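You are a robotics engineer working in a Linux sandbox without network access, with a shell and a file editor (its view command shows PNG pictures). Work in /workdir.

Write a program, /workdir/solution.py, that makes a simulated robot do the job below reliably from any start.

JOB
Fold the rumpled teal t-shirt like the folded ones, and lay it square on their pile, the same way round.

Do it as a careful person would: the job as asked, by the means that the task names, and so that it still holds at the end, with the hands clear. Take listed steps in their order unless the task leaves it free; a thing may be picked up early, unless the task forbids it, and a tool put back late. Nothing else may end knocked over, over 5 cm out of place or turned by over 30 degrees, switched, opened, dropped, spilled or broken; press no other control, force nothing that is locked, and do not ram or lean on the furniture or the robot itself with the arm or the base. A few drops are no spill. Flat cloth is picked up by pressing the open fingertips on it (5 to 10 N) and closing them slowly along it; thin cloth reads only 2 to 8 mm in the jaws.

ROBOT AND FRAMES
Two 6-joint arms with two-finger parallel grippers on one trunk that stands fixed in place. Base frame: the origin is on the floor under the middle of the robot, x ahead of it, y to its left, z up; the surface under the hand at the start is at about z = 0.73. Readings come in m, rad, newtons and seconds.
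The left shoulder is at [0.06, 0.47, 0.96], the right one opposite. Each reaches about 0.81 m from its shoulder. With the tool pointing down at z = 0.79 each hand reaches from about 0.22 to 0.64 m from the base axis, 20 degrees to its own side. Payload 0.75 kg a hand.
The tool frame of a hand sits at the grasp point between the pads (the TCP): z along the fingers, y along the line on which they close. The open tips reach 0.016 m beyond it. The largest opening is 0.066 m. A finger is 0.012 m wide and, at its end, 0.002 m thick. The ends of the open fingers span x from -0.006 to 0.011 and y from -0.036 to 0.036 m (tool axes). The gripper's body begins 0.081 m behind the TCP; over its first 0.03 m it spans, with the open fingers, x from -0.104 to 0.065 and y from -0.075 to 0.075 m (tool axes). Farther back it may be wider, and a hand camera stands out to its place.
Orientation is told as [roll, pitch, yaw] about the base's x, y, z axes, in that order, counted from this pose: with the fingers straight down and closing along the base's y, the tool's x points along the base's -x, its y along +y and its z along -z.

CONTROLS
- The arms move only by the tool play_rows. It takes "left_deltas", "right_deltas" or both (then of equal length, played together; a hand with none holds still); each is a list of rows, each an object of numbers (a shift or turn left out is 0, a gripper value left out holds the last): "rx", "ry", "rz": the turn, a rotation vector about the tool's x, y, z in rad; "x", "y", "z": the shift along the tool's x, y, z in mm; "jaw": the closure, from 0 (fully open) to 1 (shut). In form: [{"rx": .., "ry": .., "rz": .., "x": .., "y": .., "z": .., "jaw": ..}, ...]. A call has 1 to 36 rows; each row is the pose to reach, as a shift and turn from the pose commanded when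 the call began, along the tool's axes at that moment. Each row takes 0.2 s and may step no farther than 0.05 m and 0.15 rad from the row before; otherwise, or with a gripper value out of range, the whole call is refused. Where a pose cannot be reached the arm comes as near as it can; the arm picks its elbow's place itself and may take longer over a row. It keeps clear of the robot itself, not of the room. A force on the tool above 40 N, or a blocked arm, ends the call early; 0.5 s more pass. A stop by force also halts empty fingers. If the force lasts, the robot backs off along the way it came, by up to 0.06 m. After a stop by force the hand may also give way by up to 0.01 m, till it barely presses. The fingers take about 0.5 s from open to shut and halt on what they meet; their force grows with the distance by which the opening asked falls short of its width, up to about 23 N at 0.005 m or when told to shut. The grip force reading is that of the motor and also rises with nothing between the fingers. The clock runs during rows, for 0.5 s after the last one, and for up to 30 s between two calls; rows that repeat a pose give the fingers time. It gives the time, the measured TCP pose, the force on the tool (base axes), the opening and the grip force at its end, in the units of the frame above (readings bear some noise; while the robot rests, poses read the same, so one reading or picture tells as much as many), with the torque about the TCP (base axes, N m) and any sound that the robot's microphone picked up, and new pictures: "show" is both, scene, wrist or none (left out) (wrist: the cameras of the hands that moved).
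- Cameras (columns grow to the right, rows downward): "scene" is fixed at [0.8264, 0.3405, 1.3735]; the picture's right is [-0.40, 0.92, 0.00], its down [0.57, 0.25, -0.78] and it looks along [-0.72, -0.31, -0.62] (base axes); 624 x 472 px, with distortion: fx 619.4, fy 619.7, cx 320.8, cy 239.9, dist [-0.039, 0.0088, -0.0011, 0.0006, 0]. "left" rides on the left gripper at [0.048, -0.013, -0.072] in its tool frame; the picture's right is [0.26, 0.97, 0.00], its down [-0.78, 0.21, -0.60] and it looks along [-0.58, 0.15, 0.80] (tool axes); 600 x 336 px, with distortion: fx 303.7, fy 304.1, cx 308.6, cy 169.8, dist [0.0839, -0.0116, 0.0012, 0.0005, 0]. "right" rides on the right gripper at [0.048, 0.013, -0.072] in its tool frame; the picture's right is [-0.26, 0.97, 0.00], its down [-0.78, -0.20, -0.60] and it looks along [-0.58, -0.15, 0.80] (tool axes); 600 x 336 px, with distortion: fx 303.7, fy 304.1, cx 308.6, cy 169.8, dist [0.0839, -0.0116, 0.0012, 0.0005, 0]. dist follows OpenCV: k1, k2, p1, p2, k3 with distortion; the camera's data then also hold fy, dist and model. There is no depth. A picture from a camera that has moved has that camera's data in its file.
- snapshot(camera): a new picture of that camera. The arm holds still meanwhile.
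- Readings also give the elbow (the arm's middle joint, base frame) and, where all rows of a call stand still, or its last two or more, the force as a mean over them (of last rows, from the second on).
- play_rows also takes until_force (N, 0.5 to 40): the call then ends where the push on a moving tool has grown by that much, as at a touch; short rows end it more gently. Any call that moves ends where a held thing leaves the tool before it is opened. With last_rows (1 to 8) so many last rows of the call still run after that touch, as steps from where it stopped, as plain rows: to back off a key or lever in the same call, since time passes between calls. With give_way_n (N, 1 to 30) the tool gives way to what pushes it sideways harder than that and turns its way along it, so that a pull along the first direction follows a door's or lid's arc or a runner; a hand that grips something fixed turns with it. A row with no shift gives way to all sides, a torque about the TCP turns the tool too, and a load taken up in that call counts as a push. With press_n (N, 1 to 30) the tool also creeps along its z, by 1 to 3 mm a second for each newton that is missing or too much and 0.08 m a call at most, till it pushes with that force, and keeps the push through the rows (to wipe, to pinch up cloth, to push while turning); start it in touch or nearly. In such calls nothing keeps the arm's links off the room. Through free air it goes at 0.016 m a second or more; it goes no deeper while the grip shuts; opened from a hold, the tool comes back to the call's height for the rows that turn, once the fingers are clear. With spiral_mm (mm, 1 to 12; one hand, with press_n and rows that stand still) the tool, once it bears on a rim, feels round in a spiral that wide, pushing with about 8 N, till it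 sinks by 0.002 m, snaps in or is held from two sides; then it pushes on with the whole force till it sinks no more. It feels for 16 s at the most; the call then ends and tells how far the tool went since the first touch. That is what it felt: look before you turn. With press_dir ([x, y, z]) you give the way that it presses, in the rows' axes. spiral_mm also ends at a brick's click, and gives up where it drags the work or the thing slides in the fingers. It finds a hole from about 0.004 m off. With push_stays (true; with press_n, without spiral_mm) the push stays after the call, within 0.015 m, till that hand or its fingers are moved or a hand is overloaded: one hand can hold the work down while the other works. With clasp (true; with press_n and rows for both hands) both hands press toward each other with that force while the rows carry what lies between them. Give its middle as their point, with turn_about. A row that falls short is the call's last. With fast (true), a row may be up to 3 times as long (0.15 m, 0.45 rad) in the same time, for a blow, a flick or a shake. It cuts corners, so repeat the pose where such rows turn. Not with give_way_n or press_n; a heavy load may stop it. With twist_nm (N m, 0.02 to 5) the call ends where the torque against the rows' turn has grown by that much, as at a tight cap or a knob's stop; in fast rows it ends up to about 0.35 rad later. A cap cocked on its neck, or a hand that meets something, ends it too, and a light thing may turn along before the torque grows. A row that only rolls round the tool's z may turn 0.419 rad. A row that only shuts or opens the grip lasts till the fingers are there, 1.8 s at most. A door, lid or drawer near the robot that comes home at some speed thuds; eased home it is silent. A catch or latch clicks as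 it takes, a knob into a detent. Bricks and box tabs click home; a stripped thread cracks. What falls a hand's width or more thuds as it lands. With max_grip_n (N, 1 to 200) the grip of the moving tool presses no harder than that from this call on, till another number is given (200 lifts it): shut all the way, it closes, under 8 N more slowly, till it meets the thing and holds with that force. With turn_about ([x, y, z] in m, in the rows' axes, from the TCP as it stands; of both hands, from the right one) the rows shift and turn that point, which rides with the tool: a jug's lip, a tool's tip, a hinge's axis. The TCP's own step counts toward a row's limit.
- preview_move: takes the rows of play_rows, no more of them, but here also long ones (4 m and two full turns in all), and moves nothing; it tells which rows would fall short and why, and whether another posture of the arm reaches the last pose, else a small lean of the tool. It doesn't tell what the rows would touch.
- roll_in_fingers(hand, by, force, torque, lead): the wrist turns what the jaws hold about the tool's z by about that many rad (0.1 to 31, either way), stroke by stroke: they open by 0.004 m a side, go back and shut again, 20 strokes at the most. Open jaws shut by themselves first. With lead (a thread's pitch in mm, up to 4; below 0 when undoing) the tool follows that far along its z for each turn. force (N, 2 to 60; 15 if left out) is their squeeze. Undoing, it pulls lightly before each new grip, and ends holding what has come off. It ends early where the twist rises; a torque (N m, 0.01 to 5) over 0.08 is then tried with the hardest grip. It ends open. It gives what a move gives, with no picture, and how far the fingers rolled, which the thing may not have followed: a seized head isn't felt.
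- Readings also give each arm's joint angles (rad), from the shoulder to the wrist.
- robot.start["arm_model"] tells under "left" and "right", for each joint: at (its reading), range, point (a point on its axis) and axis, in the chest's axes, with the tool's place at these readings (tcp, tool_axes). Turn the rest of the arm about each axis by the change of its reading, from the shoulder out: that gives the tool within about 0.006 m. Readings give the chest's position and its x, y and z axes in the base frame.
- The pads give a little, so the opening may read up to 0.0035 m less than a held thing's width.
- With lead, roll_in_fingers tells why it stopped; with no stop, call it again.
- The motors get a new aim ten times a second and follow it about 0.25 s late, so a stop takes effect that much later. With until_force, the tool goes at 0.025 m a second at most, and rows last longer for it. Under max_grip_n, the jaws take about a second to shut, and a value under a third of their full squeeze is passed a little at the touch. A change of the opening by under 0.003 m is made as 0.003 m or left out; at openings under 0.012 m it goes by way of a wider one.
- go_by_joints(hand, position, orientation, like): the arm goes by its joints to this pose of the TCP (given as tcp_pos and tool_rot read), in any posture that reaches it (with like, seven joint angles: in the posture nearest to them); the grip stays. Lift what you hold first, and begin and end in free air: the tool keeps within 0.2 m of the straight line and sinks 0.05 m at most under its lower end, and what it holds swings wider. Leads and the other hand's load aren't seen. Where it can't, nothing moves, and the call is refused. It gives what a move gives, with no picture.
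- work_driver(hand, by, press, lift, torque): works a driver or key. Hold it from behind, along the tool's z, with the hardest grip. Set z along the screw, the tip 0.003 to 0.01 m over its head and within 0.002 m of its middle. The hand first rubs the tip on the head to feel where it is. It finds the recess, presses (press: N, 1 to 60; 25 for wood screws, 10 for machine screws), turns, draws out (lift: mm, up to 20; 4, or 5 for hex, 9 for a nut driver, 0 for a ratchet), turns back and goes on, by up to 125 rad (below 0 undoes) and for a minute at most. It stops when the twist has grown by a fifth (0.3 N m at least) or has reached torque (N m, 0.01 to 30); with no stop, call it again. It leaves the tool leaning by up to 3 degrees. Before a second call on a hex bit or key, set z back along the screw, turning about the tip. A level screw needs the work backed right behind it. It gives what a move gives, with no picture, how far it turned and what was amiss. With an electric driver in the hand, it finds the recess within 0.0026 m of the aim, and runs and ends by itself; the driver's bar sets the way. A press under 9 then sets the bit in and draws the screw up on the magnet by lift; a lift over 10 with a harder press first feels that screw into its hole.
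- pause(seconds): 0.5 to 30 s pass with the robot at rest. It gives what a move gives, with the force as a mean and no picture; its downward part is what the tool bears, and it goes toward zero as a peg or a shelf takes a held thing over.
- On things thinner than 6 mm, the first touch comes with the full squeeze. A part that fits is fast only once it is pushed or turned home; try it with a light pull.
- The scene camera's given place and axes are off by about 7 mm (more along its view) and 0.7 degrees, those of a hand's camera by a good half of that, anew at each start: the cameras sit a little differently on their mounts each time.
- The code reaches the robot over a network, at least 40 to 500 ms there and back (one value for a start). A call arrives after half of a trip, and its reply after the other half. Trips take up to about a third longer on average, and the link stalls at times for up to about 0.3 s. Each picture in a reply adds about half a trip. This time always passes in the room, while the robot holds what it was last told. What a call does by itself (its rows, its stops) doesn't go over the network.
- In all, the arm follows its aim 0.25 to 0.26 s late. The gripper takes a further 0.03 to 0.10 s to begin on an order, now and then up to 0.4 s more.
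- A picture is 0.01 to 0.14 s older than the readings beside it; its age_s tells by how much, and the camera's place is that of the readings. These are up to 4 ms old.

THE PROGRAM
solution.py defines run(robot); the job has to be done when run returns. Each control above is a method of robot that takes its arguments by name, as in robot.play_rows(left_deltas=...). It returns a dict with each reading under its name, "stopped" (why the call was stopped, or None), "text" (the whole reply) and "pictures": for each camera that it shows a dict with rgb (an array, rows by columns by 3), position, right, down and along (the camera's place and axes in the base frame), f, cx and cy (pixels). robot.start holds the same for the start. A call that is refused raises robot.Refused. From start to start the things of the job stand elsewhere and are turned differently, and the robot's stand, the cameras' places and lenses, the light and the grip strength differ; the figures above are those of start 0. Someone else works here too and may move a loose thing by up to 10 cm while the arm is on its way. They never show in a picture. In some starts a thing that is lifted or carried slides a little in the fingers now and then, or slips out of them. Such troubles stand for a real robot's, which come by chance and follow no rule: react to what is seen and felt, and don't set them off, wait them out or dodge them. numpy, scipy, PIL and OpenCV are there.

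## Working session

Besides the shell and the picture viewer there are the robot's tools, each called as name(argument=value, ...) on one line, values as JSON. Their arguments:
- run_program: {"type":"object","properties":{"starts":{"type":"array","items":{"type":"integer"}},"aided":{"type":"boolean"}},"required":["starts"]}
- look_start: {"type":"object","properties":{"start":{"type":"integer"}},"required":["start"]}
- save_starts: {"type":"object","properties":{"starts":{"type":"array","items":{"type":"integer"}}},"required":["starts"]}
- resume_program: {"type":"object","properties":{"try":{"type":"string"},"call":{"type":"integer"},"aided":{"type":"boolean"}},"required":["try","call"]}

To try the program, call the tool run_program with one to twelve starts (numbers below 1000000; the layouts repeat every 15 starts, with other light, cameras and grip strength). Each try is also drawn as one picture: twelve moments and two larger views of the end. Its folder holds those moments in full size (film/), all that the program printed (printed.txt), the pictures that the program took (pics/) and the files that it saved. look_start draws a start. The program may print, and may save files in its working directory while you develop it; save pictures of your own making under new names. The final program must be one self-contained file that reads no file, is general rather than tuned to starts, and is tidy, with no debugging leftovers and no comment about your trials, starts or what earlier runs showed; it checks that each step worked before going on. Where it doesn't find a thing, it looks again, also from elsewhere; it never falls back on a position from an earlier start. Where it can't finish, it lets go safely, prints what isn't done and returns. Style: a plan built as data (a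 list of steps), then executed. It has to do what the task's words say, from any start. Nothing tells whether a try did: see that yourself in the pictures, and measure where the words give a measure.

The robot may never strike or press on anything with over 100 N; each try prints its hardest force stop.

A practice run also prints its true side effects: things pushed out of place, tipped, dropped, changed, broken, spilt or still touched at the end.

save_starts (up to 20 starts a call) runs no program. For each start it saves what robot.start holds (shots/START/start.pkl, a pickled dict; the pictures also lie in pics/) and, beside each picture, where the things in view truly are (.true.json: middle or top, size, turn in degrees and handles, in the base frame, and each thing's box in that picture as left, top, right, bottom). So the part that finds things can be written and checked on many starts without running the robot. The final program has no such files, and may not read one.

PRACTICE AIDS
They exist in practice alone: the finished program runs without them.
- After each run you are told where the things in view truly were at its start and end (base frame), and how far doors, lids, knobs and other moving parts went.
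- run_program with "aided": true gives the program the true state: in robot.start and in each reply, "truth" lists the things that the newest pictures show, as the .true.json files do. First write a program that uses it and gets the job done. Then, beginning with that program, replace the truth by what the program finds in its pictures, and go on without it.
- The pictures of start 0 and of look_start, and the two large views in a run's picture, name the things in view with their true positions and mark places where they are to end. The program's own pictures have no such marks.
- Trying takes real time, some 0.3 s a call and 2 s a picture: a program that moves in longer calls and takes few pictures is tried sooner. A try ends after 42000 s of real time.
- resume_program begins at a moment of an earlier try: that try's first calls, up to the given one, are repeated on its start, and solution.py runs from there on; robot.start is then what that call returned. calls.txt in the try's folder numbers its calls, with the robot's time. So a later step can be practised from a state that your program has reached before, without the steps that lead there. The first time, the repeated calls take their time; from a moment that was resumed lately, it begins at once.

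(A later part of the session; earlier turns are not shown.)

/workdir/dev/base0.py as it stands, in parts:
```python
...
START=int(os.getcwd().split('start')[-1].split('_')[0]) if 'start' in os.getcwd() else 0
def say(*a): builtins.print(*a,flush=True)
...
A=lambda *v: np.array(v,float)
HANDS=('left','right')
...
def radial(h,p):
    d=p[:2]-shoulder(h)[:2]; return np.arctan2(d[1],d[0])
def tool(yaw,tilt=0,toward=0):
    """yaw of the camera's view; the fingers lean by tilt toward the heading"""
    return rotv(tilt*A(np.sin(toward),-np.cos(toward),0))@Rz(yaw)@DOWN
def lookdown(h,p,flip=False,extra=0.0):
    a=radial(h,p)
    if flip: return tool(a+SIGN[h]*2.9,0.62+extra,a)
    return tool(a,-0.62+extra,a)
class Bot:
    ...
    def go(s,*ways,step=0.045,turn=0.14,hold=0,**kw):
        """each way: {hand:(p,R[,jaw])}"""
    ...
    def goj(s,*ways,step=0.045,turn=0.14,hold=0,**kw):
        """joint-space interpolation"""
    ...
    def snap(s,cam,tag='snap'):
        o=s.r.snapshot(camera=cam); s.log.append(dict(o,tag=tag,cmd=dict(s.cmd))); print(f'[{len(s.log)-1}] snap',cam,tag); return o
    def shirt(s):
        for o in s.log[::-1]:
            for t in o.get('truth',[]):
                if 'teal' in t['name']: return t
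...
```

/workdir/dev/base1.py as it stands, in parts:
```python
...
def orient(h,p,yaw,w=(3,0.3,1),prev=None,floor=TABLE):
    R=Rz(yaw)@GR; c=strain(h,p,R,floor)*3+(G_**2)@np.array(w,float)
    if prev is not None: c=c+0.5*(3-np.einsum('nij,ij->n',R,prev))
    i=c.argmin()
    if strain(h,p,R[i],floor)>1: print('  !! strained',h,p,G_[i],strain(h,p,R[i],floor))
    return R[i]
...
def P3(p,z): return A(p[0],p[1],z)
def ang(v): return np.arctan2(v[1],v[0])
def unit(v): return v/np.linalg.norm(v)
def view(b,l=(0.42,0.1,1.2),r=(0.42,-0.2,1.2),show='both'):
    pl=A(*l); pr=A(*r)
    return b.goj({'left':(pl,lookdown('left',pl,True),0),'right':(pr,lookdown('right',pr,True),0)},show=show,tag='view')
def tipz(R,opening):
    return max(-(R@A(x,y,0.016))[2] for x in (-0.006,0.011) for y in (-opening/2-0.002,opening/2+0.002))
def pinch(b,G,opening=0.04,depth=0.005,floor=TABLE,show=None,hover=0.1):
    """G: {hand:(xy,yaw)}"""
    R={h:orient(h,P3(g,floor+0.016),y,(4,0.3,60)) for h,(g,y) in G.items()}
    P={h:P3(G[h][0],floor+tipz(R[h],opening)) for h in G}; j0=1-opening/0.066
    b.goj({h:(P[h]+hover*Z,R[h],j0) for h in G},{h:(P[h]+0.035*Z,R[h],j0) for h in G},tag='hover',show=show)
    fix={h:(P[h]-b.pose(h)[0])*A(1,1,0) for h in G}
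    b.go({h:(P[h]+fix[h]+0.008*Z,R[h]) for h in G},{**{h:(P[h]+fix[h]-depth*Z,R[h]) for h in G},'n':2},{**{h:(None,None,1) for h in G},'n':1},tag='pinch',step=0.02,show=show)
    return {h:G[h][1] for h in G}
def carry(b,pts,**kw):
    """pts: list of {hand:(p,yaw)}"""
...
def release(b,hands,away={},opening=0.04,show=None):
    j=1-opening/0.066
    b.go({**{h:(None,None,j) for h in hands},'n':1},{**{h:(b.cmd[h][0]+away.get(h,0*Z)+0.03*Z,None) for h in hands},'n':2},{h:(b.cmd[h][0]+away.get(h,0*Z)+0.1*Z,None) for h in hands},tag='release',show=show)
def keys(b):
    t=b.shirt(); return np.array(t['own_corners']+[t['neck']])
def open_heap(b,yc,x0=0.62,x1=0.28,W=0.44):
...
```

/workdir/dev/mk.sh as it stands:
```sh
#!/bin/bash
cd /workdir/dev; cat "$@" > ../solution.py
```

View /workdir/viz/b.png

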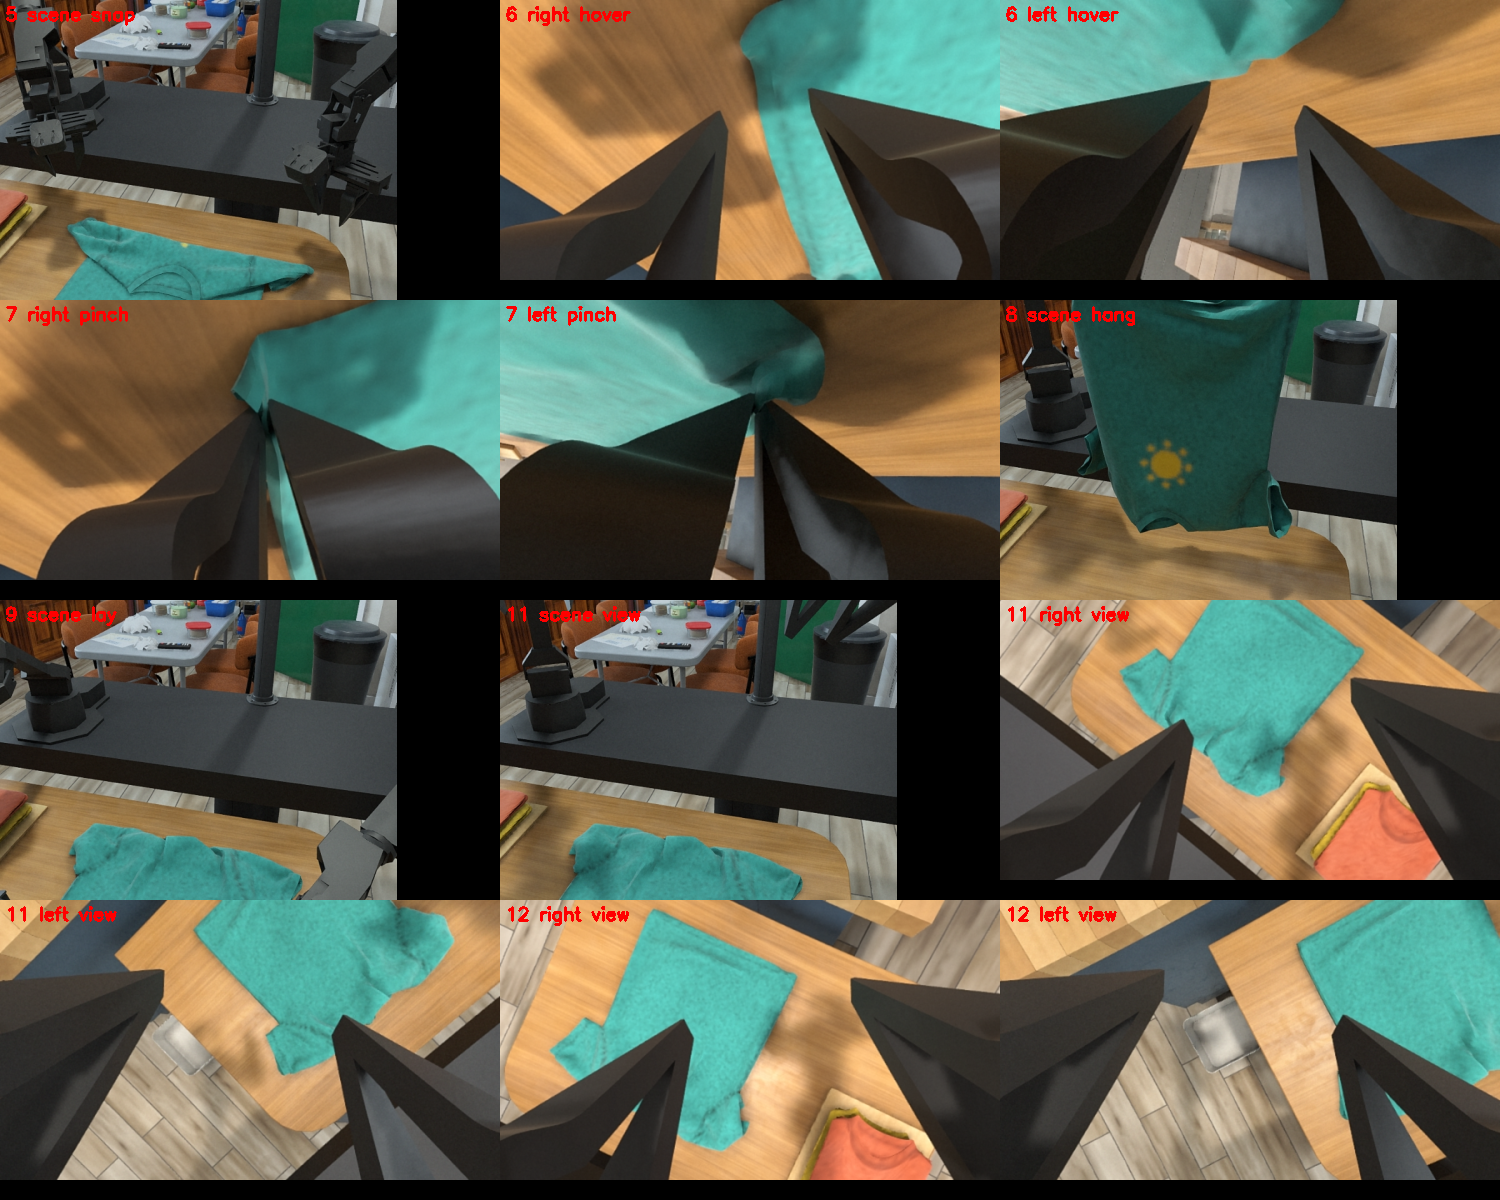

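View /workdir/viz/sheet.png

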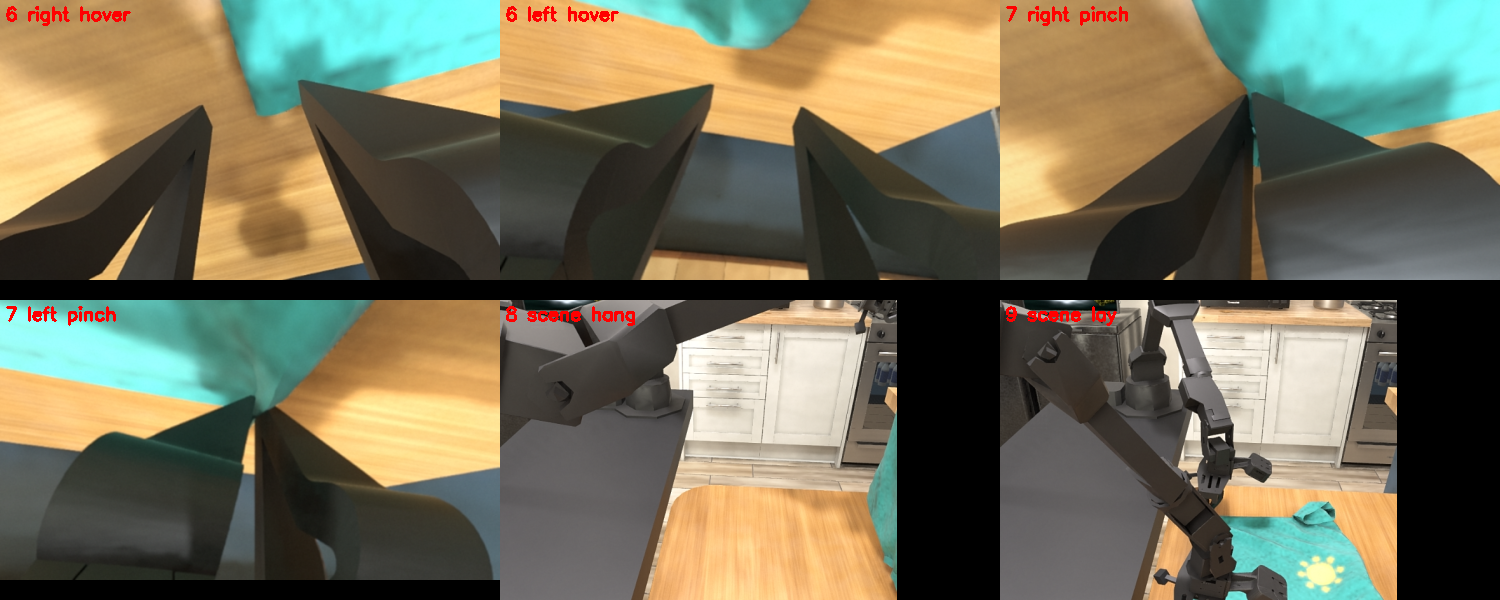

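```bash
cd /workdir/dev && cat > e5.py <<'E'
def things(b):
    out={}
    for o in b.log:
        for t in o.get('truth',[]):
            if 'teal' not in t['name'] and 'mill' not in t['name']: out[t['name'].split()[1]]=(t['centre'],t['yaw'],t['tilt'])
    return out
def main(b):
    V=START//15; h='right'
    pr=A(0.45,-0.35,1.1)
    b.goj({'right':(pr,lookdown('right',pr,True))},show='wrist')
    T=things(b); c=A(*T['board'][0]); a=np.radians(T['board'][1]); e=-A(np.cos(a),np.sin(a),0); n=A(e[1],-e[0],0)
    def stroke(p,d,z,jaw=1,w=(1,0.5,2),**k):
        R=orient(h,P3(p,z+0.016),radial(h,p),w,floor=0.76); p=P3(p,z+tipz(R,0.066*(1-jaw)))
        b.goj({h:(P3(p,0.9),R,jaw)},{h:(p+0.02*Z,R,jaw)},tag='hover',show='wrist')
        b.go({h:(p,R)},tag='down',step=0.01,show='wrist')
        b.go({h:(p+d,R)},tag='drag',step=0.02,show='wrist',**k)
        b.go({h:(b.cmd[h][0]+0.1*Z,R)},tag='up')
    if V==0: stroke(c+0.125*e,-0.035*e,0.729)
    if V==1: stroke(c,0.1*e,0.776,0)
    if V==2: stroke(c+0.118*n+0.08*e,0.1*e,0.734)
    if V==3: stroke(c-0.125*e,0.17*e,0.729)
    if V==4:
        pinch(b,{h:(c+0.06*n,0)},floor=0.78,show='wrist'); b.go({h:(b.cmd[h][0]+0.03*Z,None)},show='wrist'); release(b,[h])
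    if V==5: stroke(c-0.07*n+0.04*e,0.1*e,0.776,0)
    b.goj({'right':(pr,lookdown('right',pr,True),0)},show='wrist')
    say(V,things(b))
E
./mk.sh base0.py base1.py e5.py
```

```text
(no output)
```

run_program(starts=[2,17,32,47,62,79], aided=true)

```text
start 2: the program ran to its end; ended at 19 s after 6 calls; force stops 0; side effects: none; picture: runs/008_start2/film.png
truly, at the start (base frame, m): small teal t-shirt middle [0.329, -0.015, 0.762], its own corners (two of the hem, then the upper outer ends) [[0.251, -0.007, 0.731], [0.323, -0.011, 0.731], [0.362, -0.121, 0.731], [0.288, 0.07, 0.731]], the middle of its top edge [0.408, -0.051, 0.735], 21% lying open; folded orange t-shirt middle [0.37, -0.51, 0.769], turned -89.0 degrees; folded yellow t-shirt middle [0.38, -0.506, 0.748], turned -91.0 degrees; linen board middle [0.375, -0.505, 0.734], turned -90.0 degrees
truly, at the end (base frame, m): small teal t-shirt middle [0.329, -0.015, 0.762], its own corners (two of the hem, then the upper outer ends) [[0.251, -0.007, 0.731], [0.323, -0.011, 0.731], [0.362, -0.121, 0.731], [0.288, 0.07, 0.731]], the middle of its top edge [0.408, -0.051, 0.735], 21% lying open; folded orange t-shirt middle [0.368, -0.524, 0.769], turned -89.0 degrees; folded yellow t-shirt middle [0.378, -0.52, 0.748], turned -91.0 degrees; linen board middle [0.373, -0.519, 0.734], turned -90.0 degrees
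0 {'orange': ([0.368, -0.524, 0.769], -89.0, 0), 'yellow': ([0.378, -0.52, 0.748], -91.0, 0), 'board': ([0.373, -0.519, 0.734], -90.0, 0)}

start 17: the program ran to its end; ended at 19 s after 6 calls; force stops 0; side effects: kid pile was pushed out of place; picture: runs/008_start17/film.png
truly, at the start (base frame, m): small teal t-shirt middle [0.329, -0.015, 0.762], its own corners (two of the hem, then the upper outer ends) [[0.251, -0.007, 0.731], [0.323, -0.011, 0.731], [0.362, -0.121, 0.731], [0.288, 0.07, 0.731]], the middle of its top edge [0.408, -0.051, 0.735], 21% lying open
truly, at the end (base frame, m): small teal t-shirt middle [0.329, -0.015, 0.762], its own corners (two of the hem, then the upper outer ends) [[0.251, -0.007, 0.731], [0.323, -0.011, 0.731], [0.362, -0.121, 0.731], [0.288, 0.07, 0.731]], the middle of its top edge [0.408, -0.051, 0.735], 21% lying open; folded orange t-shirt middle [0.366, -0.412, 0.769], turned -88.0 degrees; folded yellow t-shirt middle [0.376, -0.408, 0.745], turned -91.0 degrees; linen board middle [0.375, -0.505, 0.734], turned -90.0 degrees
1 {'orange': ([0.366, -0.412, 0.769], -88.0, 0), 'yellow': ([0.376, -0.408, 0.745], -91.0, 0), 'board': ([0.375, -0.505, 0.734], -90.0, 0)}

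start 32: the program ran to its end; ended at 19 s after 6 calls; force stops 0; side effects: pile board was pushed out of place; picture: runs/008_start32/film.png
truly, at the start (base frame, m): small teal t-shirt middle [0.329, -0.015, 0.762], its own corners (two of the hem, then the upper outer ends) [[0.251, -0.007, 0.731], [0.323, -0.011, 0.731], [0.362, -0.121, 0.731], [0.288, 0.07, 0.731]], the middle of its top edge [0.408, -0.051, 0.735], 21% lying open
truly, at the end (base frame, m): small teal t-shirt middle [0.329, -0.015, 0.762], its own corners (two of the hem, then the upper outer ends) [[0.251, -0.007, 0.731], [0.323, -0.011, 0.731], [0.362, -0.121, 0.731], [0.288, 0.07, 0.731]], the middle of its top edge [0.408, -0.051, 0.735], 21% lying open; folded orange t-shirt middle [0.4, -0.459, 0.769], turned -70.0 degrees; folded yellow t-shirt middle [0.409, -0.449, 0.748], turned -73.0 degrees; linen board middle [0.404, -0.452, 0.734], turned -71.0 degrees
2 {'orange': ([0.4, -0.459, 0.769], -70.0, 0), 'yellow': ([0.409, -0.449, 0.748], -73.0, 0), 'board': ([0.404, -0.452, 0.734], -71.0, 0)}

start 47: the program ran to its end; ended at 20 s after 6 calls; force stops 0; side effects: pile board was pushed out of place; picture: runs/008_start47/film.png
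truly, at the start (base frame, m): small teal t-shirt middle [0.329, -0.015, 0.762], its own corners (two of the hem, then the upper outer ends) [[0.251, -0.007, 0.731], [0.323, -0.011, 0.731], [0.362, -0.121, 0.731], [0.288, 0.07, 0.731]], the middle of its top edge [0.408, -0.051, 0.735], 21% lying open; folded orange t-shirt middle [0.37, -0.51, 0.769], turned -89.0 degrees; folded yellow t-shirt middle [0.38, -0.506, 0.748], turned -91.0 degrees; linen board middle [0.375, -0.505, 0.734], turned -90.0 degrees
truly, at the end (base frame, m): small teal t-shirt middle [0.329, -0.015, 0.762], its own corners (two of the hem, then the upper outer ends) [[0.251, -0.007, 0.731], [0.323, -0.011, 0.731], [0.362, -0.121, 0.731], [0.288, 0.07, 0.731]], the middle of its top edge [0.408, -0.051, 0.735], 21% lying open; folded orange t-shirt middle [0.37, -0.346, 0.769], turned -90.0 degrees; folded yellow t-shirt middle [0.38, -0.349, 0.748], turned -92.0 degrees; linen board middle [0.375, -0.348, 0.734], turned -91.0 degrees
3 {'orange': ([0.37, -0.346, 0.769], -90.0, 0), 'yellow': ([0.38, -0.349, 0.748], -92.0, 0), 'board': ([0.375, -0.348, 0.734], -91.0, 0)}

start 62: the program ran to its end; ended at 20 s after 6 calls; force stops 0; side effects: none; picture: runs/008_start62/film.png
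truly, at the start (base frame, m): small teal t-shirt middle [0.329, -0.015, 0.762], its own corners (two of the hem, then the upper outer ends) [[0.251, -0.007, 0.731], [0.323, -0.011, 0.731], [0.362, -0.121, 0.731], [0.288, 0.07, 0.731]], the middle of its top edge [0.408, -0.051, 0.735], 21% lying open; folded orange t-shirt middle [0.37, -0.51, 0.769], turned -89.0 degrees; folded yellow t-shirt middle [0.38, -0.506, 0.748], turned -91.0 degrees
truly, at the end (base frame, m): small teal t-shirt middle [0.329, -0.015, 0.762], its own corners (two of the hem, then the upper outer ends) [[0.251, -0.007, 0.731], [0.323, -0.011, 0.731], [0.362, -0.121, 0.731], [0.288, 0.07, 0.731]], the middle of its top edge [0.408, -0.051, 0.735], 21% lying open; folded orange t-shirt middle [0.366, -0.5, 0.769], turned -83.0 degrees; folded yellow t-shirt middle [0.379, -0.499, 0.748], turned -89.0 degrees; linen board middle [0.375, -0.505, 0.734], turned -90.0 degrees
4 {'orange': ([0.366, -0.5, 0.769], -83.0, 0), 'yellow': ([0.379, -0.499, 0.748], -89.0, 0), 'board': ([0.375, -0.505, 0.734], -90.0, 0)}

start 79: the program crashed; ended at 5 s after 1 calls; force stops 0; side effects: none; picture: runs/008_start79/film.png
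truly, at the start (base frame, m): small teal t-shirt middle [0.448, -0.013, 0.762], its own corners (two of the hem, then the upper outer ends) [[0.386, -0.063, 0.731], [0.441, -0.014, 0.731], [0.546, -0.064, 0.731], [0.359, 0.017, 0.731]], the middle of its top edge [0.529, 0.017, 0.735], 21% lying open
truly, at the end (base frame, m): small teal t-shirt middle [0.448, -0.013, 0.762], its own corners (two of the hem, then the upper outer ends) [[0.386, -0.063, 0.731], [0.441, -0.014, 0.731], [0.546, -0.064, 0.731], [0.359, 0.017, 0.731]], the middle of its top edge [0.529, 0.017, 0.735], 21% lying open
Traceback (most recent call last):
  File "solution.py", line 125, in run
    try: main(b)
         ~~~~^^^
  File "solution.py", line 205, in main
    T=things(b); c=A(*T['board'][0]); a=np.radians(T['board'][1]); e=-A(np.cos(a),np.sin(a),0); n=A(e[1],-e[0],0)
                      ~^^^^^^^^^
KeyError: 'board'
```

```bash
cd /workdir/dev && cat > e6.py <<'E'
def things(b):
    out={}
    for o in b.log:
        for t in o.get('truth',[]):
            if 'teal' not in t['name'] and 'mill' not in t['name']: out[t['name'].split()[1]]=(t['centre'],t['yaw'],t['tilt'])
    return out
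def dirv(a): return A(np.cos(a),np.sin(a),0)
def flatten(b,V):
    K=keys(b); e=unit((K[0]-K[1])*A(1,1,0)); n=A(e[1],-e[0],0)
    G={'left':(K[0]-0.015*e-0.007*n,ang(-e)),'right':(K[1]+0.015*e-0.007*n,ang(e))}
    Y=pinch(b,G,opening=0.035); W=0.29; a=-0.2; f=dirv(a); d=dirv(a+np.pi/2)*W/2; h0=A(0.265,0.03,0)
    hold=lambda s,z,**k:{'left':(h0+s*f+d+z*Z,-1.2+a),'right':(h0+s*f-d+z*Z,1.2+a),**k}
    carry(b,[hold(0.3,0.95),hold(0.44,1.2)],tag='hang',show='scene')
    if V%2: carry(b,[hold(0.33,1.12),hold(0.04,0.79),hold(0,0.765)],tag='lay')
    else: carry(b,[hold(0.28,1.12),hold(0.04,0.8),hold(0,0.765)],tag='lay')
    release(b,HANDS,{h:-0.015*f for h in HANDS},opening=0.03)
def sides(b,V):
    K=keys(b); m=(K[0]+K[1])/2; f=unit((K[4]-m)*A(1,1,0)); e=A(-f[1],f[0],0)
    G={'left':(m+0.02*f-0.088*e,ang(f)),'right':(m+0.385*f-0.088*e,ang(f))}
    op=[0.035,0.035,0.045,0.045,0.03,0.03][V]
    pinch(b,G,opening=op,show='wrist'); W=0.365; yc=0.03
    def hold(x,z,a=-np.pi/2,y=yc,**k): return {'left':(A(x,y,z)-dirv(a)*W/2,a),'right':(A(x,y,z)+dirv(a)*W/2,a+np.pi*(a<-0.7)),**k}
    c=(G['left'][0]+G['right'][0])/2
    def hold(x,z,a=-np.pi/2,y=yc,**k): return {'left':(A(x,y,z)-dirv(a)*W/2,a),'right':(A(x,y,z)+dirv(a)*W/2,a),**k}
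    carry(b,[hold(c[0],0.86,ang(f),c[1]+0.03),hold(0.42,1.0,ang(f)-0.3,0),hold(0.36,1.08,-1.0),hold(0.33,1.08)],tag='hang',show='both')
    if V<4:
        carry(b,[hold(0.42,1.0),hold(0.53,0.905)],tag='flap',show='scene')
        carry(b,[hold(0.46,0.83),hold(0.37,0.77),hold(0.345,0.755)] if V<2 else [hold(0.36,0.77),hold(0.345,0.755)],tag='lay',show='scene')
    else:
        carry(b,[hold(0.42,1.0),hold(0.53,0.905),hold(0.50,0.84),hold(0.42,0.785),hold(0.345,0.755)],tag='lay',show='scene')
    release(b,HANDS,opening=0.025)
def place(b,V):
    K=keys(b); t=b.shirt(); C=np.array(t['corners']); c=C.mean(0); f=unit((K[4]-(K[0]+K[1])/2)*A(1,1,0))
    g=c+((K[4]-c)@f-0.215)*f; h='right'
    b.goj({'left':(A(0.35,0.3,1.1),tool(-0.6,0.5,-0.6))})
    pinch(b,{h:(g,ang(f)+np.pi/2)},opening=[0.066,0.045][V%2],show='wrist')
    T=things(b); pc=A(*T['orange'][0]); a=np.radians(T['orange'][1]+90); u=dirv(a)
    at=lambda s,z,**k:{h:(P3(pc+s*u,z),a+np.pi/2),**k}
    carry(b,[{h:(P3(g,0.9),ang(f)+np.pi/2)},{h:(P3(g,1.02),0.5)}],tag='lift',show='both')
    b.snap('left')
    carry(b,[at(0.16,1.03),at(0.15,0.99),at(-0.09,0.82),at(-0.105,0.805)],tag='place',show='both')
    release(b,[h],{h:-0.02*u},opening=0.03)
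def main(b):
    V=START//15
    open_heap(b,0.03)
    b.snap('scene'); say(V,keys(b).round(3).tolist())
    flatten(b,V)
    view(b); say(keys(b).round(3).tolist())
    sides(b,V)
    view(b); say(keys(b).round(3).tolist())
    place(b,V)
    view(b,r=(0.42,-0.36,1.05))
    say(b.shirt()['corners'],b.shirt()['top_z'],time.time()-b.t0)
E
cat > fake_truth.py <<'E'
[{'name':'teal','lies_open':0.6,'top_z':0,'corners':[[0.34,0.24,0],[0.53,0.24,0],[0.53,-0.18,0],[0.34,-0.18,0]],**({'own_corners':[[0.57,0.18,0.731],[0.57,-0.13,0.731],[0.28,-0.3,0.74],[0.28,0.12,0.731]],'neck':[0.39,-0.09,0.736]} if s.n<8 else {'own_corners':[[0.28,0.18,0.731],[0.22,-0.13,0.731],[0.28,-0.3,0.74],[0.28,0.12,0.731]],'neck':[0.66,-0.05,0.736]} if s.n<15 else {'own_corners':[[0.46,0.24,0.731],[0.41,0.24,0.731],[0.28,-0.3,0.74],[0.28,0.12,0.731]],'neck':[0.435,-0.17,0.736]})}]+s.truth[1:]
E
./mk.sh base0.py base1.py e6.py; python3 fake.py 1 | cut -c1-300
```

```text
== start 1
  hover 2.9;  pinch 4.6;  lay 10.1;  release 11.8;[5] snap scene snap
0 [[0.57, 0.18, 0.731], [0.57, -0.13, 0.731], [0.28, -0.3, 0.74], [0.28, 0.12, 0.731], [0.39, -0.09, 0.736]]
  hover 14.9;  pinch 16.6;  !! strained left [0.725 0.085 1.2  ] [0.4  1.6  0.45] 4.230659574445309
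  !! unreachable left [0.725 0.085 1.2  ] None
   BAD row left 14 [0.725 0.085 1.2  ] None
  hang 20.3;  lay 25.0;  release 26.7;  view 33.0;[[0.28, 0.18, 0.731], [0.22, -0.13, 0.731], [0.28, -0.3, 0.74], [0.28, 0.12, 0.731], [0.66, -0.05, 0.736]]
  hover 37.7;  pinch 39.4;  hang 43.7;  flap 45.8;  lay 47.9;  release 49.6;  view 55.9;[[0.46, 0.24, 0.731], [0.41, 0.24, 0.731], [0.28, -0.3, 0.74], [0.28, 0.12, 0.731], [0.435, -0.17, 0.736]]
   60.6;  hover 65.7;  pinch 67.4;  lift 69.7;[23] snap left snap
  place 74.6;  release 76.3;  view 83.0;[[0.34, 0.24, 0], [0.53, 0.24, 0], [0.53, -0.18, 0], [0.34, -0.18, 0]] 0 0.3707461357116699
```

```bash
cd /workdir/dev && sed -i 's/h0=A(0.265,0.03,0)/h0=A(0.265,0.06,0)/; s/hold(0.44,1.2)/hold(0.43,1.185)/; s/hold(0.33,1.12)/hold(0.32,1.115)/' e6.py && ./mk.sh base0.py base1.py e6.py; python3 fake.py 1 16 61 | grep -E "BAD|!!|REF|==" | cut -c1-200; ls ../runs | tail -3
```

```text
== start 1
  hover 14.9;  pinch 16.6;  !! strained left [0.715 0.117 1.185] [0.2  1.6  0.45] 1.1516417094486857
== start 16
  hover 14.9;  pinch 16.6;  !! strained left [0.715 0.117 1.185] [0.2  1.6  0.45] 1.1516417094486857
== start 61
  hover 14.9;  pinch 16.6;  !! strained left [0.715 0.117 1.185] [0.2  1.6  0.45] 1.1516417094486857
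008_start47
008_start62
008_start79
```

```bash
cd /workdir; ls; ls dev runs; wc -l dev/*.py; cat dev/base0.py
```

```text
dev
mont.py
pics
runs
shots
solution.py
start0
viz
dev:
base0.py
base1.py
e1.py
e2.py
e3.py
e4.py
e5.py
e6.py
fake.py
fake_truth.py
mk.sh
sheet.py
t1.py
t2.py
t3.py
t4.py
t5.py
vis0.py

runs:
002_start1
003_start1
004_start1
005_start0
005_start10
005_start11
005_start12
005_start13
005_start14
005_start2
005_start3
005_start4
005_start5
005_start7
005_start8
006_start17
006_start2
006_start32
006_start47
006_start62
006_start77
007_start17
007_start2
007_start32
007_start47
007_start62
007_start77
008_start17
008_start2
008_start32
008_start47
008_start62
008_start79
  126 dev/base0.py
   68 dev/base1.py
   16 dev/e1.py
    5 dev/e2.py
   32 dev/e3.py
   39 dev/e4.py
   26 dev/e5.py
   53 dev/e6.py
   38 dev/fake.py
    1 dev/fake_truth.py
   18 dev/sheet.py
   18 dev/t1.py
   10 dev/t2.py
   10 dev/t3.py
   11 dev/t4.py
   21 dev/t5.py
   11 dev/vis0.py
  503 total
import numpy as np, pickle, time, os, cv2, builtins
START=int(os.getcwd().split('start')[-1].split('_')[0]) if 'start' in os.getcwd() else 0
def say(*a): builtins.print(*a,flush=True)
if 'runs' in os.getcwd():
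    def print(*a,**k):
        with open('trace.txt','a') as f: builtins.print(*a,file=f)
from scipy.spatial.transform import Rotation as Rot
np.set_printoptions(precision=3,suppress=True,linewidth=160)
A=lambda *v: np.array(v,float)
HANDS=('left','right')
SIGN={'left':1.0,'right':-1.0}
DOWN=np.diag([-1.,1,-1])
TABLE=0.73
def rpy(r): return Rot.from_euler('xyz',r).as_matrix()@DOWN
def rotv(v): return Rot.from_rotvec(v).as_matrix()
def Rz(a): return rotv([0,0,a])
def Ry(a): return rotv([0,a,0])
def shoulder(h): return A(0.06,0.47*SIGN[h],0.96)
UP=np.hypot(0.0596,0.3); UPA=np.arctan2(0.0596,0.3)
LO=A(-3.054,-1.815,0.035,-3.054,-1.832,-3.054); HI=A(3.054,1.221,3.106,3.054,2.199,3.054)
def fk(h,q):
    R=Rz(q[0])@Ry(q[1]); p=shoulder(h)+R@A(0.0596,0,0.3)
    R=R@Ry(q[2]); p=p+R[:,2]*0.3
    R=R@Rz(q[3])@Ry(q[4])@Rz(q[5])
    return p+R[:,2]*0.2,R
def joints(h,o):
    q=np.delete(np.array(o[h+'_joint angles']),2)
    if h=='left': q[[0,3,5]]*=-1
    return q
def ik(h,p,R):
    w=p-0.2*R[:,2]-shoulder(h); d=np.linalg.norm(w)
    if d>=UP+0.3: return None
    q0=np.arctan2(w[1],w[0])
    bend=np.arccos(np.clip((d*d-UP*UP-0.09)/(2*UP*0.3),-1,1))
    lean=np.arctan2(np.hypot(w[0],w[1]),w[2])-np.arctan2(0.3*np.sin(bend),UP+0.3*np.cos(bend))
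    q1=lean-UPA; q2=bend+UPA
    M=(Rz(q0)@Ry(q1+q2)).T@R
    q4=np.arccos(np.clip(M[2,2],-1,1)); q3=np.arctan2(M[1,2],M[0,2]); q5=np.arctan2(M[2,1],-M[2,0])
    return A(q0,q1,q2,q3,q4,q5)
def margin(h,p,R):
    q=ik(h,p,R)
    return -1 if q is None else min((q-LO).min(),(HI-q).min(),q[2]-UPA-0.1)
def radial(h,p):
    d=p[:2]-shoulder(h)[:2]; return np.arctan2(d[1],d[0])
def tool(yaw,tilt=0,toward=0):
    """yaw of the camera's view; the fingers lean by tilt toward the heading"""
    return rotv(tilt*A(np.sin(toward),-np.cos(toward),0))@Rz(yaw)@DOWN
def lookdown(h,p,flip=False,extra=0.0):
    a=radial(h,p)
    if flip: return tool(a+SIGN[h]*2.9,0.62+extra,a)
    return tool(a,-0.62+extra,a)
class Bot:
    def __init__(s,robot):
        s.r=robot; s.o=robot.start; s.log=[dict(robot.start,tag='start')]; s.t0=time.time()
        s.cmd={}
        for h in HANDS: s.sync(h)
        s.jaw={h:0. for h in HANDS}
    def pose(s,h): return np.array(s.o[h+'_tcp_pos']),rpy(s.o[h+'_tool_rot'])
    def sync(s,h): s.cmd[h]=s.pose(h)
    def note(s,o,tag):
        s.o=o; s.log.append(dict(o,tag=tag,cmd=dict(s.cmd)))
        extra=[k+':'+str(v) for k,v in o.items() if not any(k.endswith(e) for e in ('_tcp_pos','_tool_rot','_force',' force','_moment','_width',' angles','_elbow','z of','position','axes','truth','pictures','text','time_s')) and v is not None]
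        print(f"[{len(s.log)-1}] {tag} t={o.get('time_s')} real={time.time()-s.t0:.0f}",*[f"{h[0]}:{A(*o[h+'_tcp_pos'])} e={(A(*o[h+'_tcp_pos'])-s.cmd[h][0])*1000} F={o[h+'_ft_force']} w={o[h+'_gripper_width']}" for h in HANDS],*extra,flush=True)
    def play(s,paths,tag='',show=None,**kw):
        n=len(next(iter(paths.values())))
        for i in range(0,n,36):
            args={}
            for h,path in paths.items():
                p0,R0=s.cmd[h]; rows=[]
                for p,R,j in path[i:i+36]:
                    row=dict(zip(('x','y','z','rx','ry','rz'),map(float,np.r_[R0.T@(p-p0)*1000,Rot.from_matrix(R0.T@R).as_rotvec()])))
                    if j is not None: row['jaw']=float(j); s.jaw[h]=j
                    rows.append(row)
                args[h+'_deltas']=rows; s.cmd[h]=(p,R)
            if show and i+36>=n: args['show']=show
            o=s.r.play_rows(**args,**kw)
            s.note(o,tag)
            for h in paths:
                if o['stopped'] or 'press_n' in kw or 'until_force' in kw or any(k.startswith(h+' hand out') for k in o): s.sync(h)
            if o['stopped']: break
        return o
    def go(s,*ways,step=0.045,turn=0.14,hold=0,**kw):
        """each way: {hand:(p,R[,jaw])}"""
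        hands=[h for h in HANDS if any(h in w for w in ways)]
        cur={h:s.cmd[h]+(s.jaw[h],) for h in hands}; paths={h:[] for h in hands}
        for w in ways:
            tg={}
            for h in hands:
                t=tuple(w.get(h,(None,)))+(None,None)
                tg[h]=tuple(cur[h][k] if t[k] is None else t[k] for k in range(3))
                if margin(h,tg[h][0],tg[h][1])<0: print('  !! unreachable',h,tg[h][0],ik(h,*tg[h][:2]))
            rv={h:Rot.from_matrix(cur[h][1].T@tg[h][1]).as_rotvec() for h in hands}
            n=w.get('n') or max(1,*[int(np.ceil(max(np.linalg.norm(tg[h][0]-cur[h][0])/w.get('step',step),np.linalg.norm(rv[h])/turn))) for h in hands])
            for i in range(1,n+1):
                for h in hands:
                    f=i/n
                    paths[h].append((cur[h][0]+f*(tg[h][0]-cur[h][0]),cur[h][1]@rotv(f*rv[h]),cur[h][2]+f*(tg[h][2]-cur[h][2])))
            cur=tg
        for h in hands: paths[h]+=[paths[h][-1]]*hold
        return s.play(paths,**kw)
    def goj(s,*ways,step=0.045,turn=0.14,hold=0,**kw):
        """joint-space interpolation"""
        hands=[h for h in HANDS if any(h in w for w in ways)]
        cur={h:ik(h,*s.cmd[h]) for h in hands}; paths={h:[] for h in hands}
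        for w in ways:
            tg={h:ik(h,*w[h][:2]) if h in w else cur[h] for h in hands}
            for h in w:
                if margin(h,*w[h][:2])<0: print('  !! unreachable',h,w[h][0],tg[h])
            for n in range(1,100):
                seg={h:[fk(h,cur[h]+(tg[h]-cur[h])*i/n) for i in range(n+1)] for h in hands}
                if all(np.linalg.norm(a[0]-b[0])<step and Rot.from_matrix(a[1].T@b[1]).magnitude()<turn for h in hands for a,b in zip(seg[h],seg[h][1:])): break
            for h in hands: paths[h]+=[(p,R,w[h][2] if h in w and len(w[h])>2 else None) for p,R in seg[h][1:]]
            cur=tg
        for h in hands: paths[h]+=[paths[h][-1]]*hold
        return s.play(paths,**kw)
    def snap(s,cam,tag='snap'):
        o=s.r.snapshot(camera=cam); s.log.append(dict(o,tag=tag,cmd=dict(s.cmd))); print(f'[{len(s.log)-1}] snap',cam,tag); return o
    def shirt(s):
        for o in s.log[::-1]:
            for t in o.get('truth',[]):
                if 'teal' in t['name']: return t
    def save(s): pickle.dump(s.log,open('log.pkl','wb'))
def run(robot):
    b=Bot(robot)
    try: main(b)
    finally: b.save()
```

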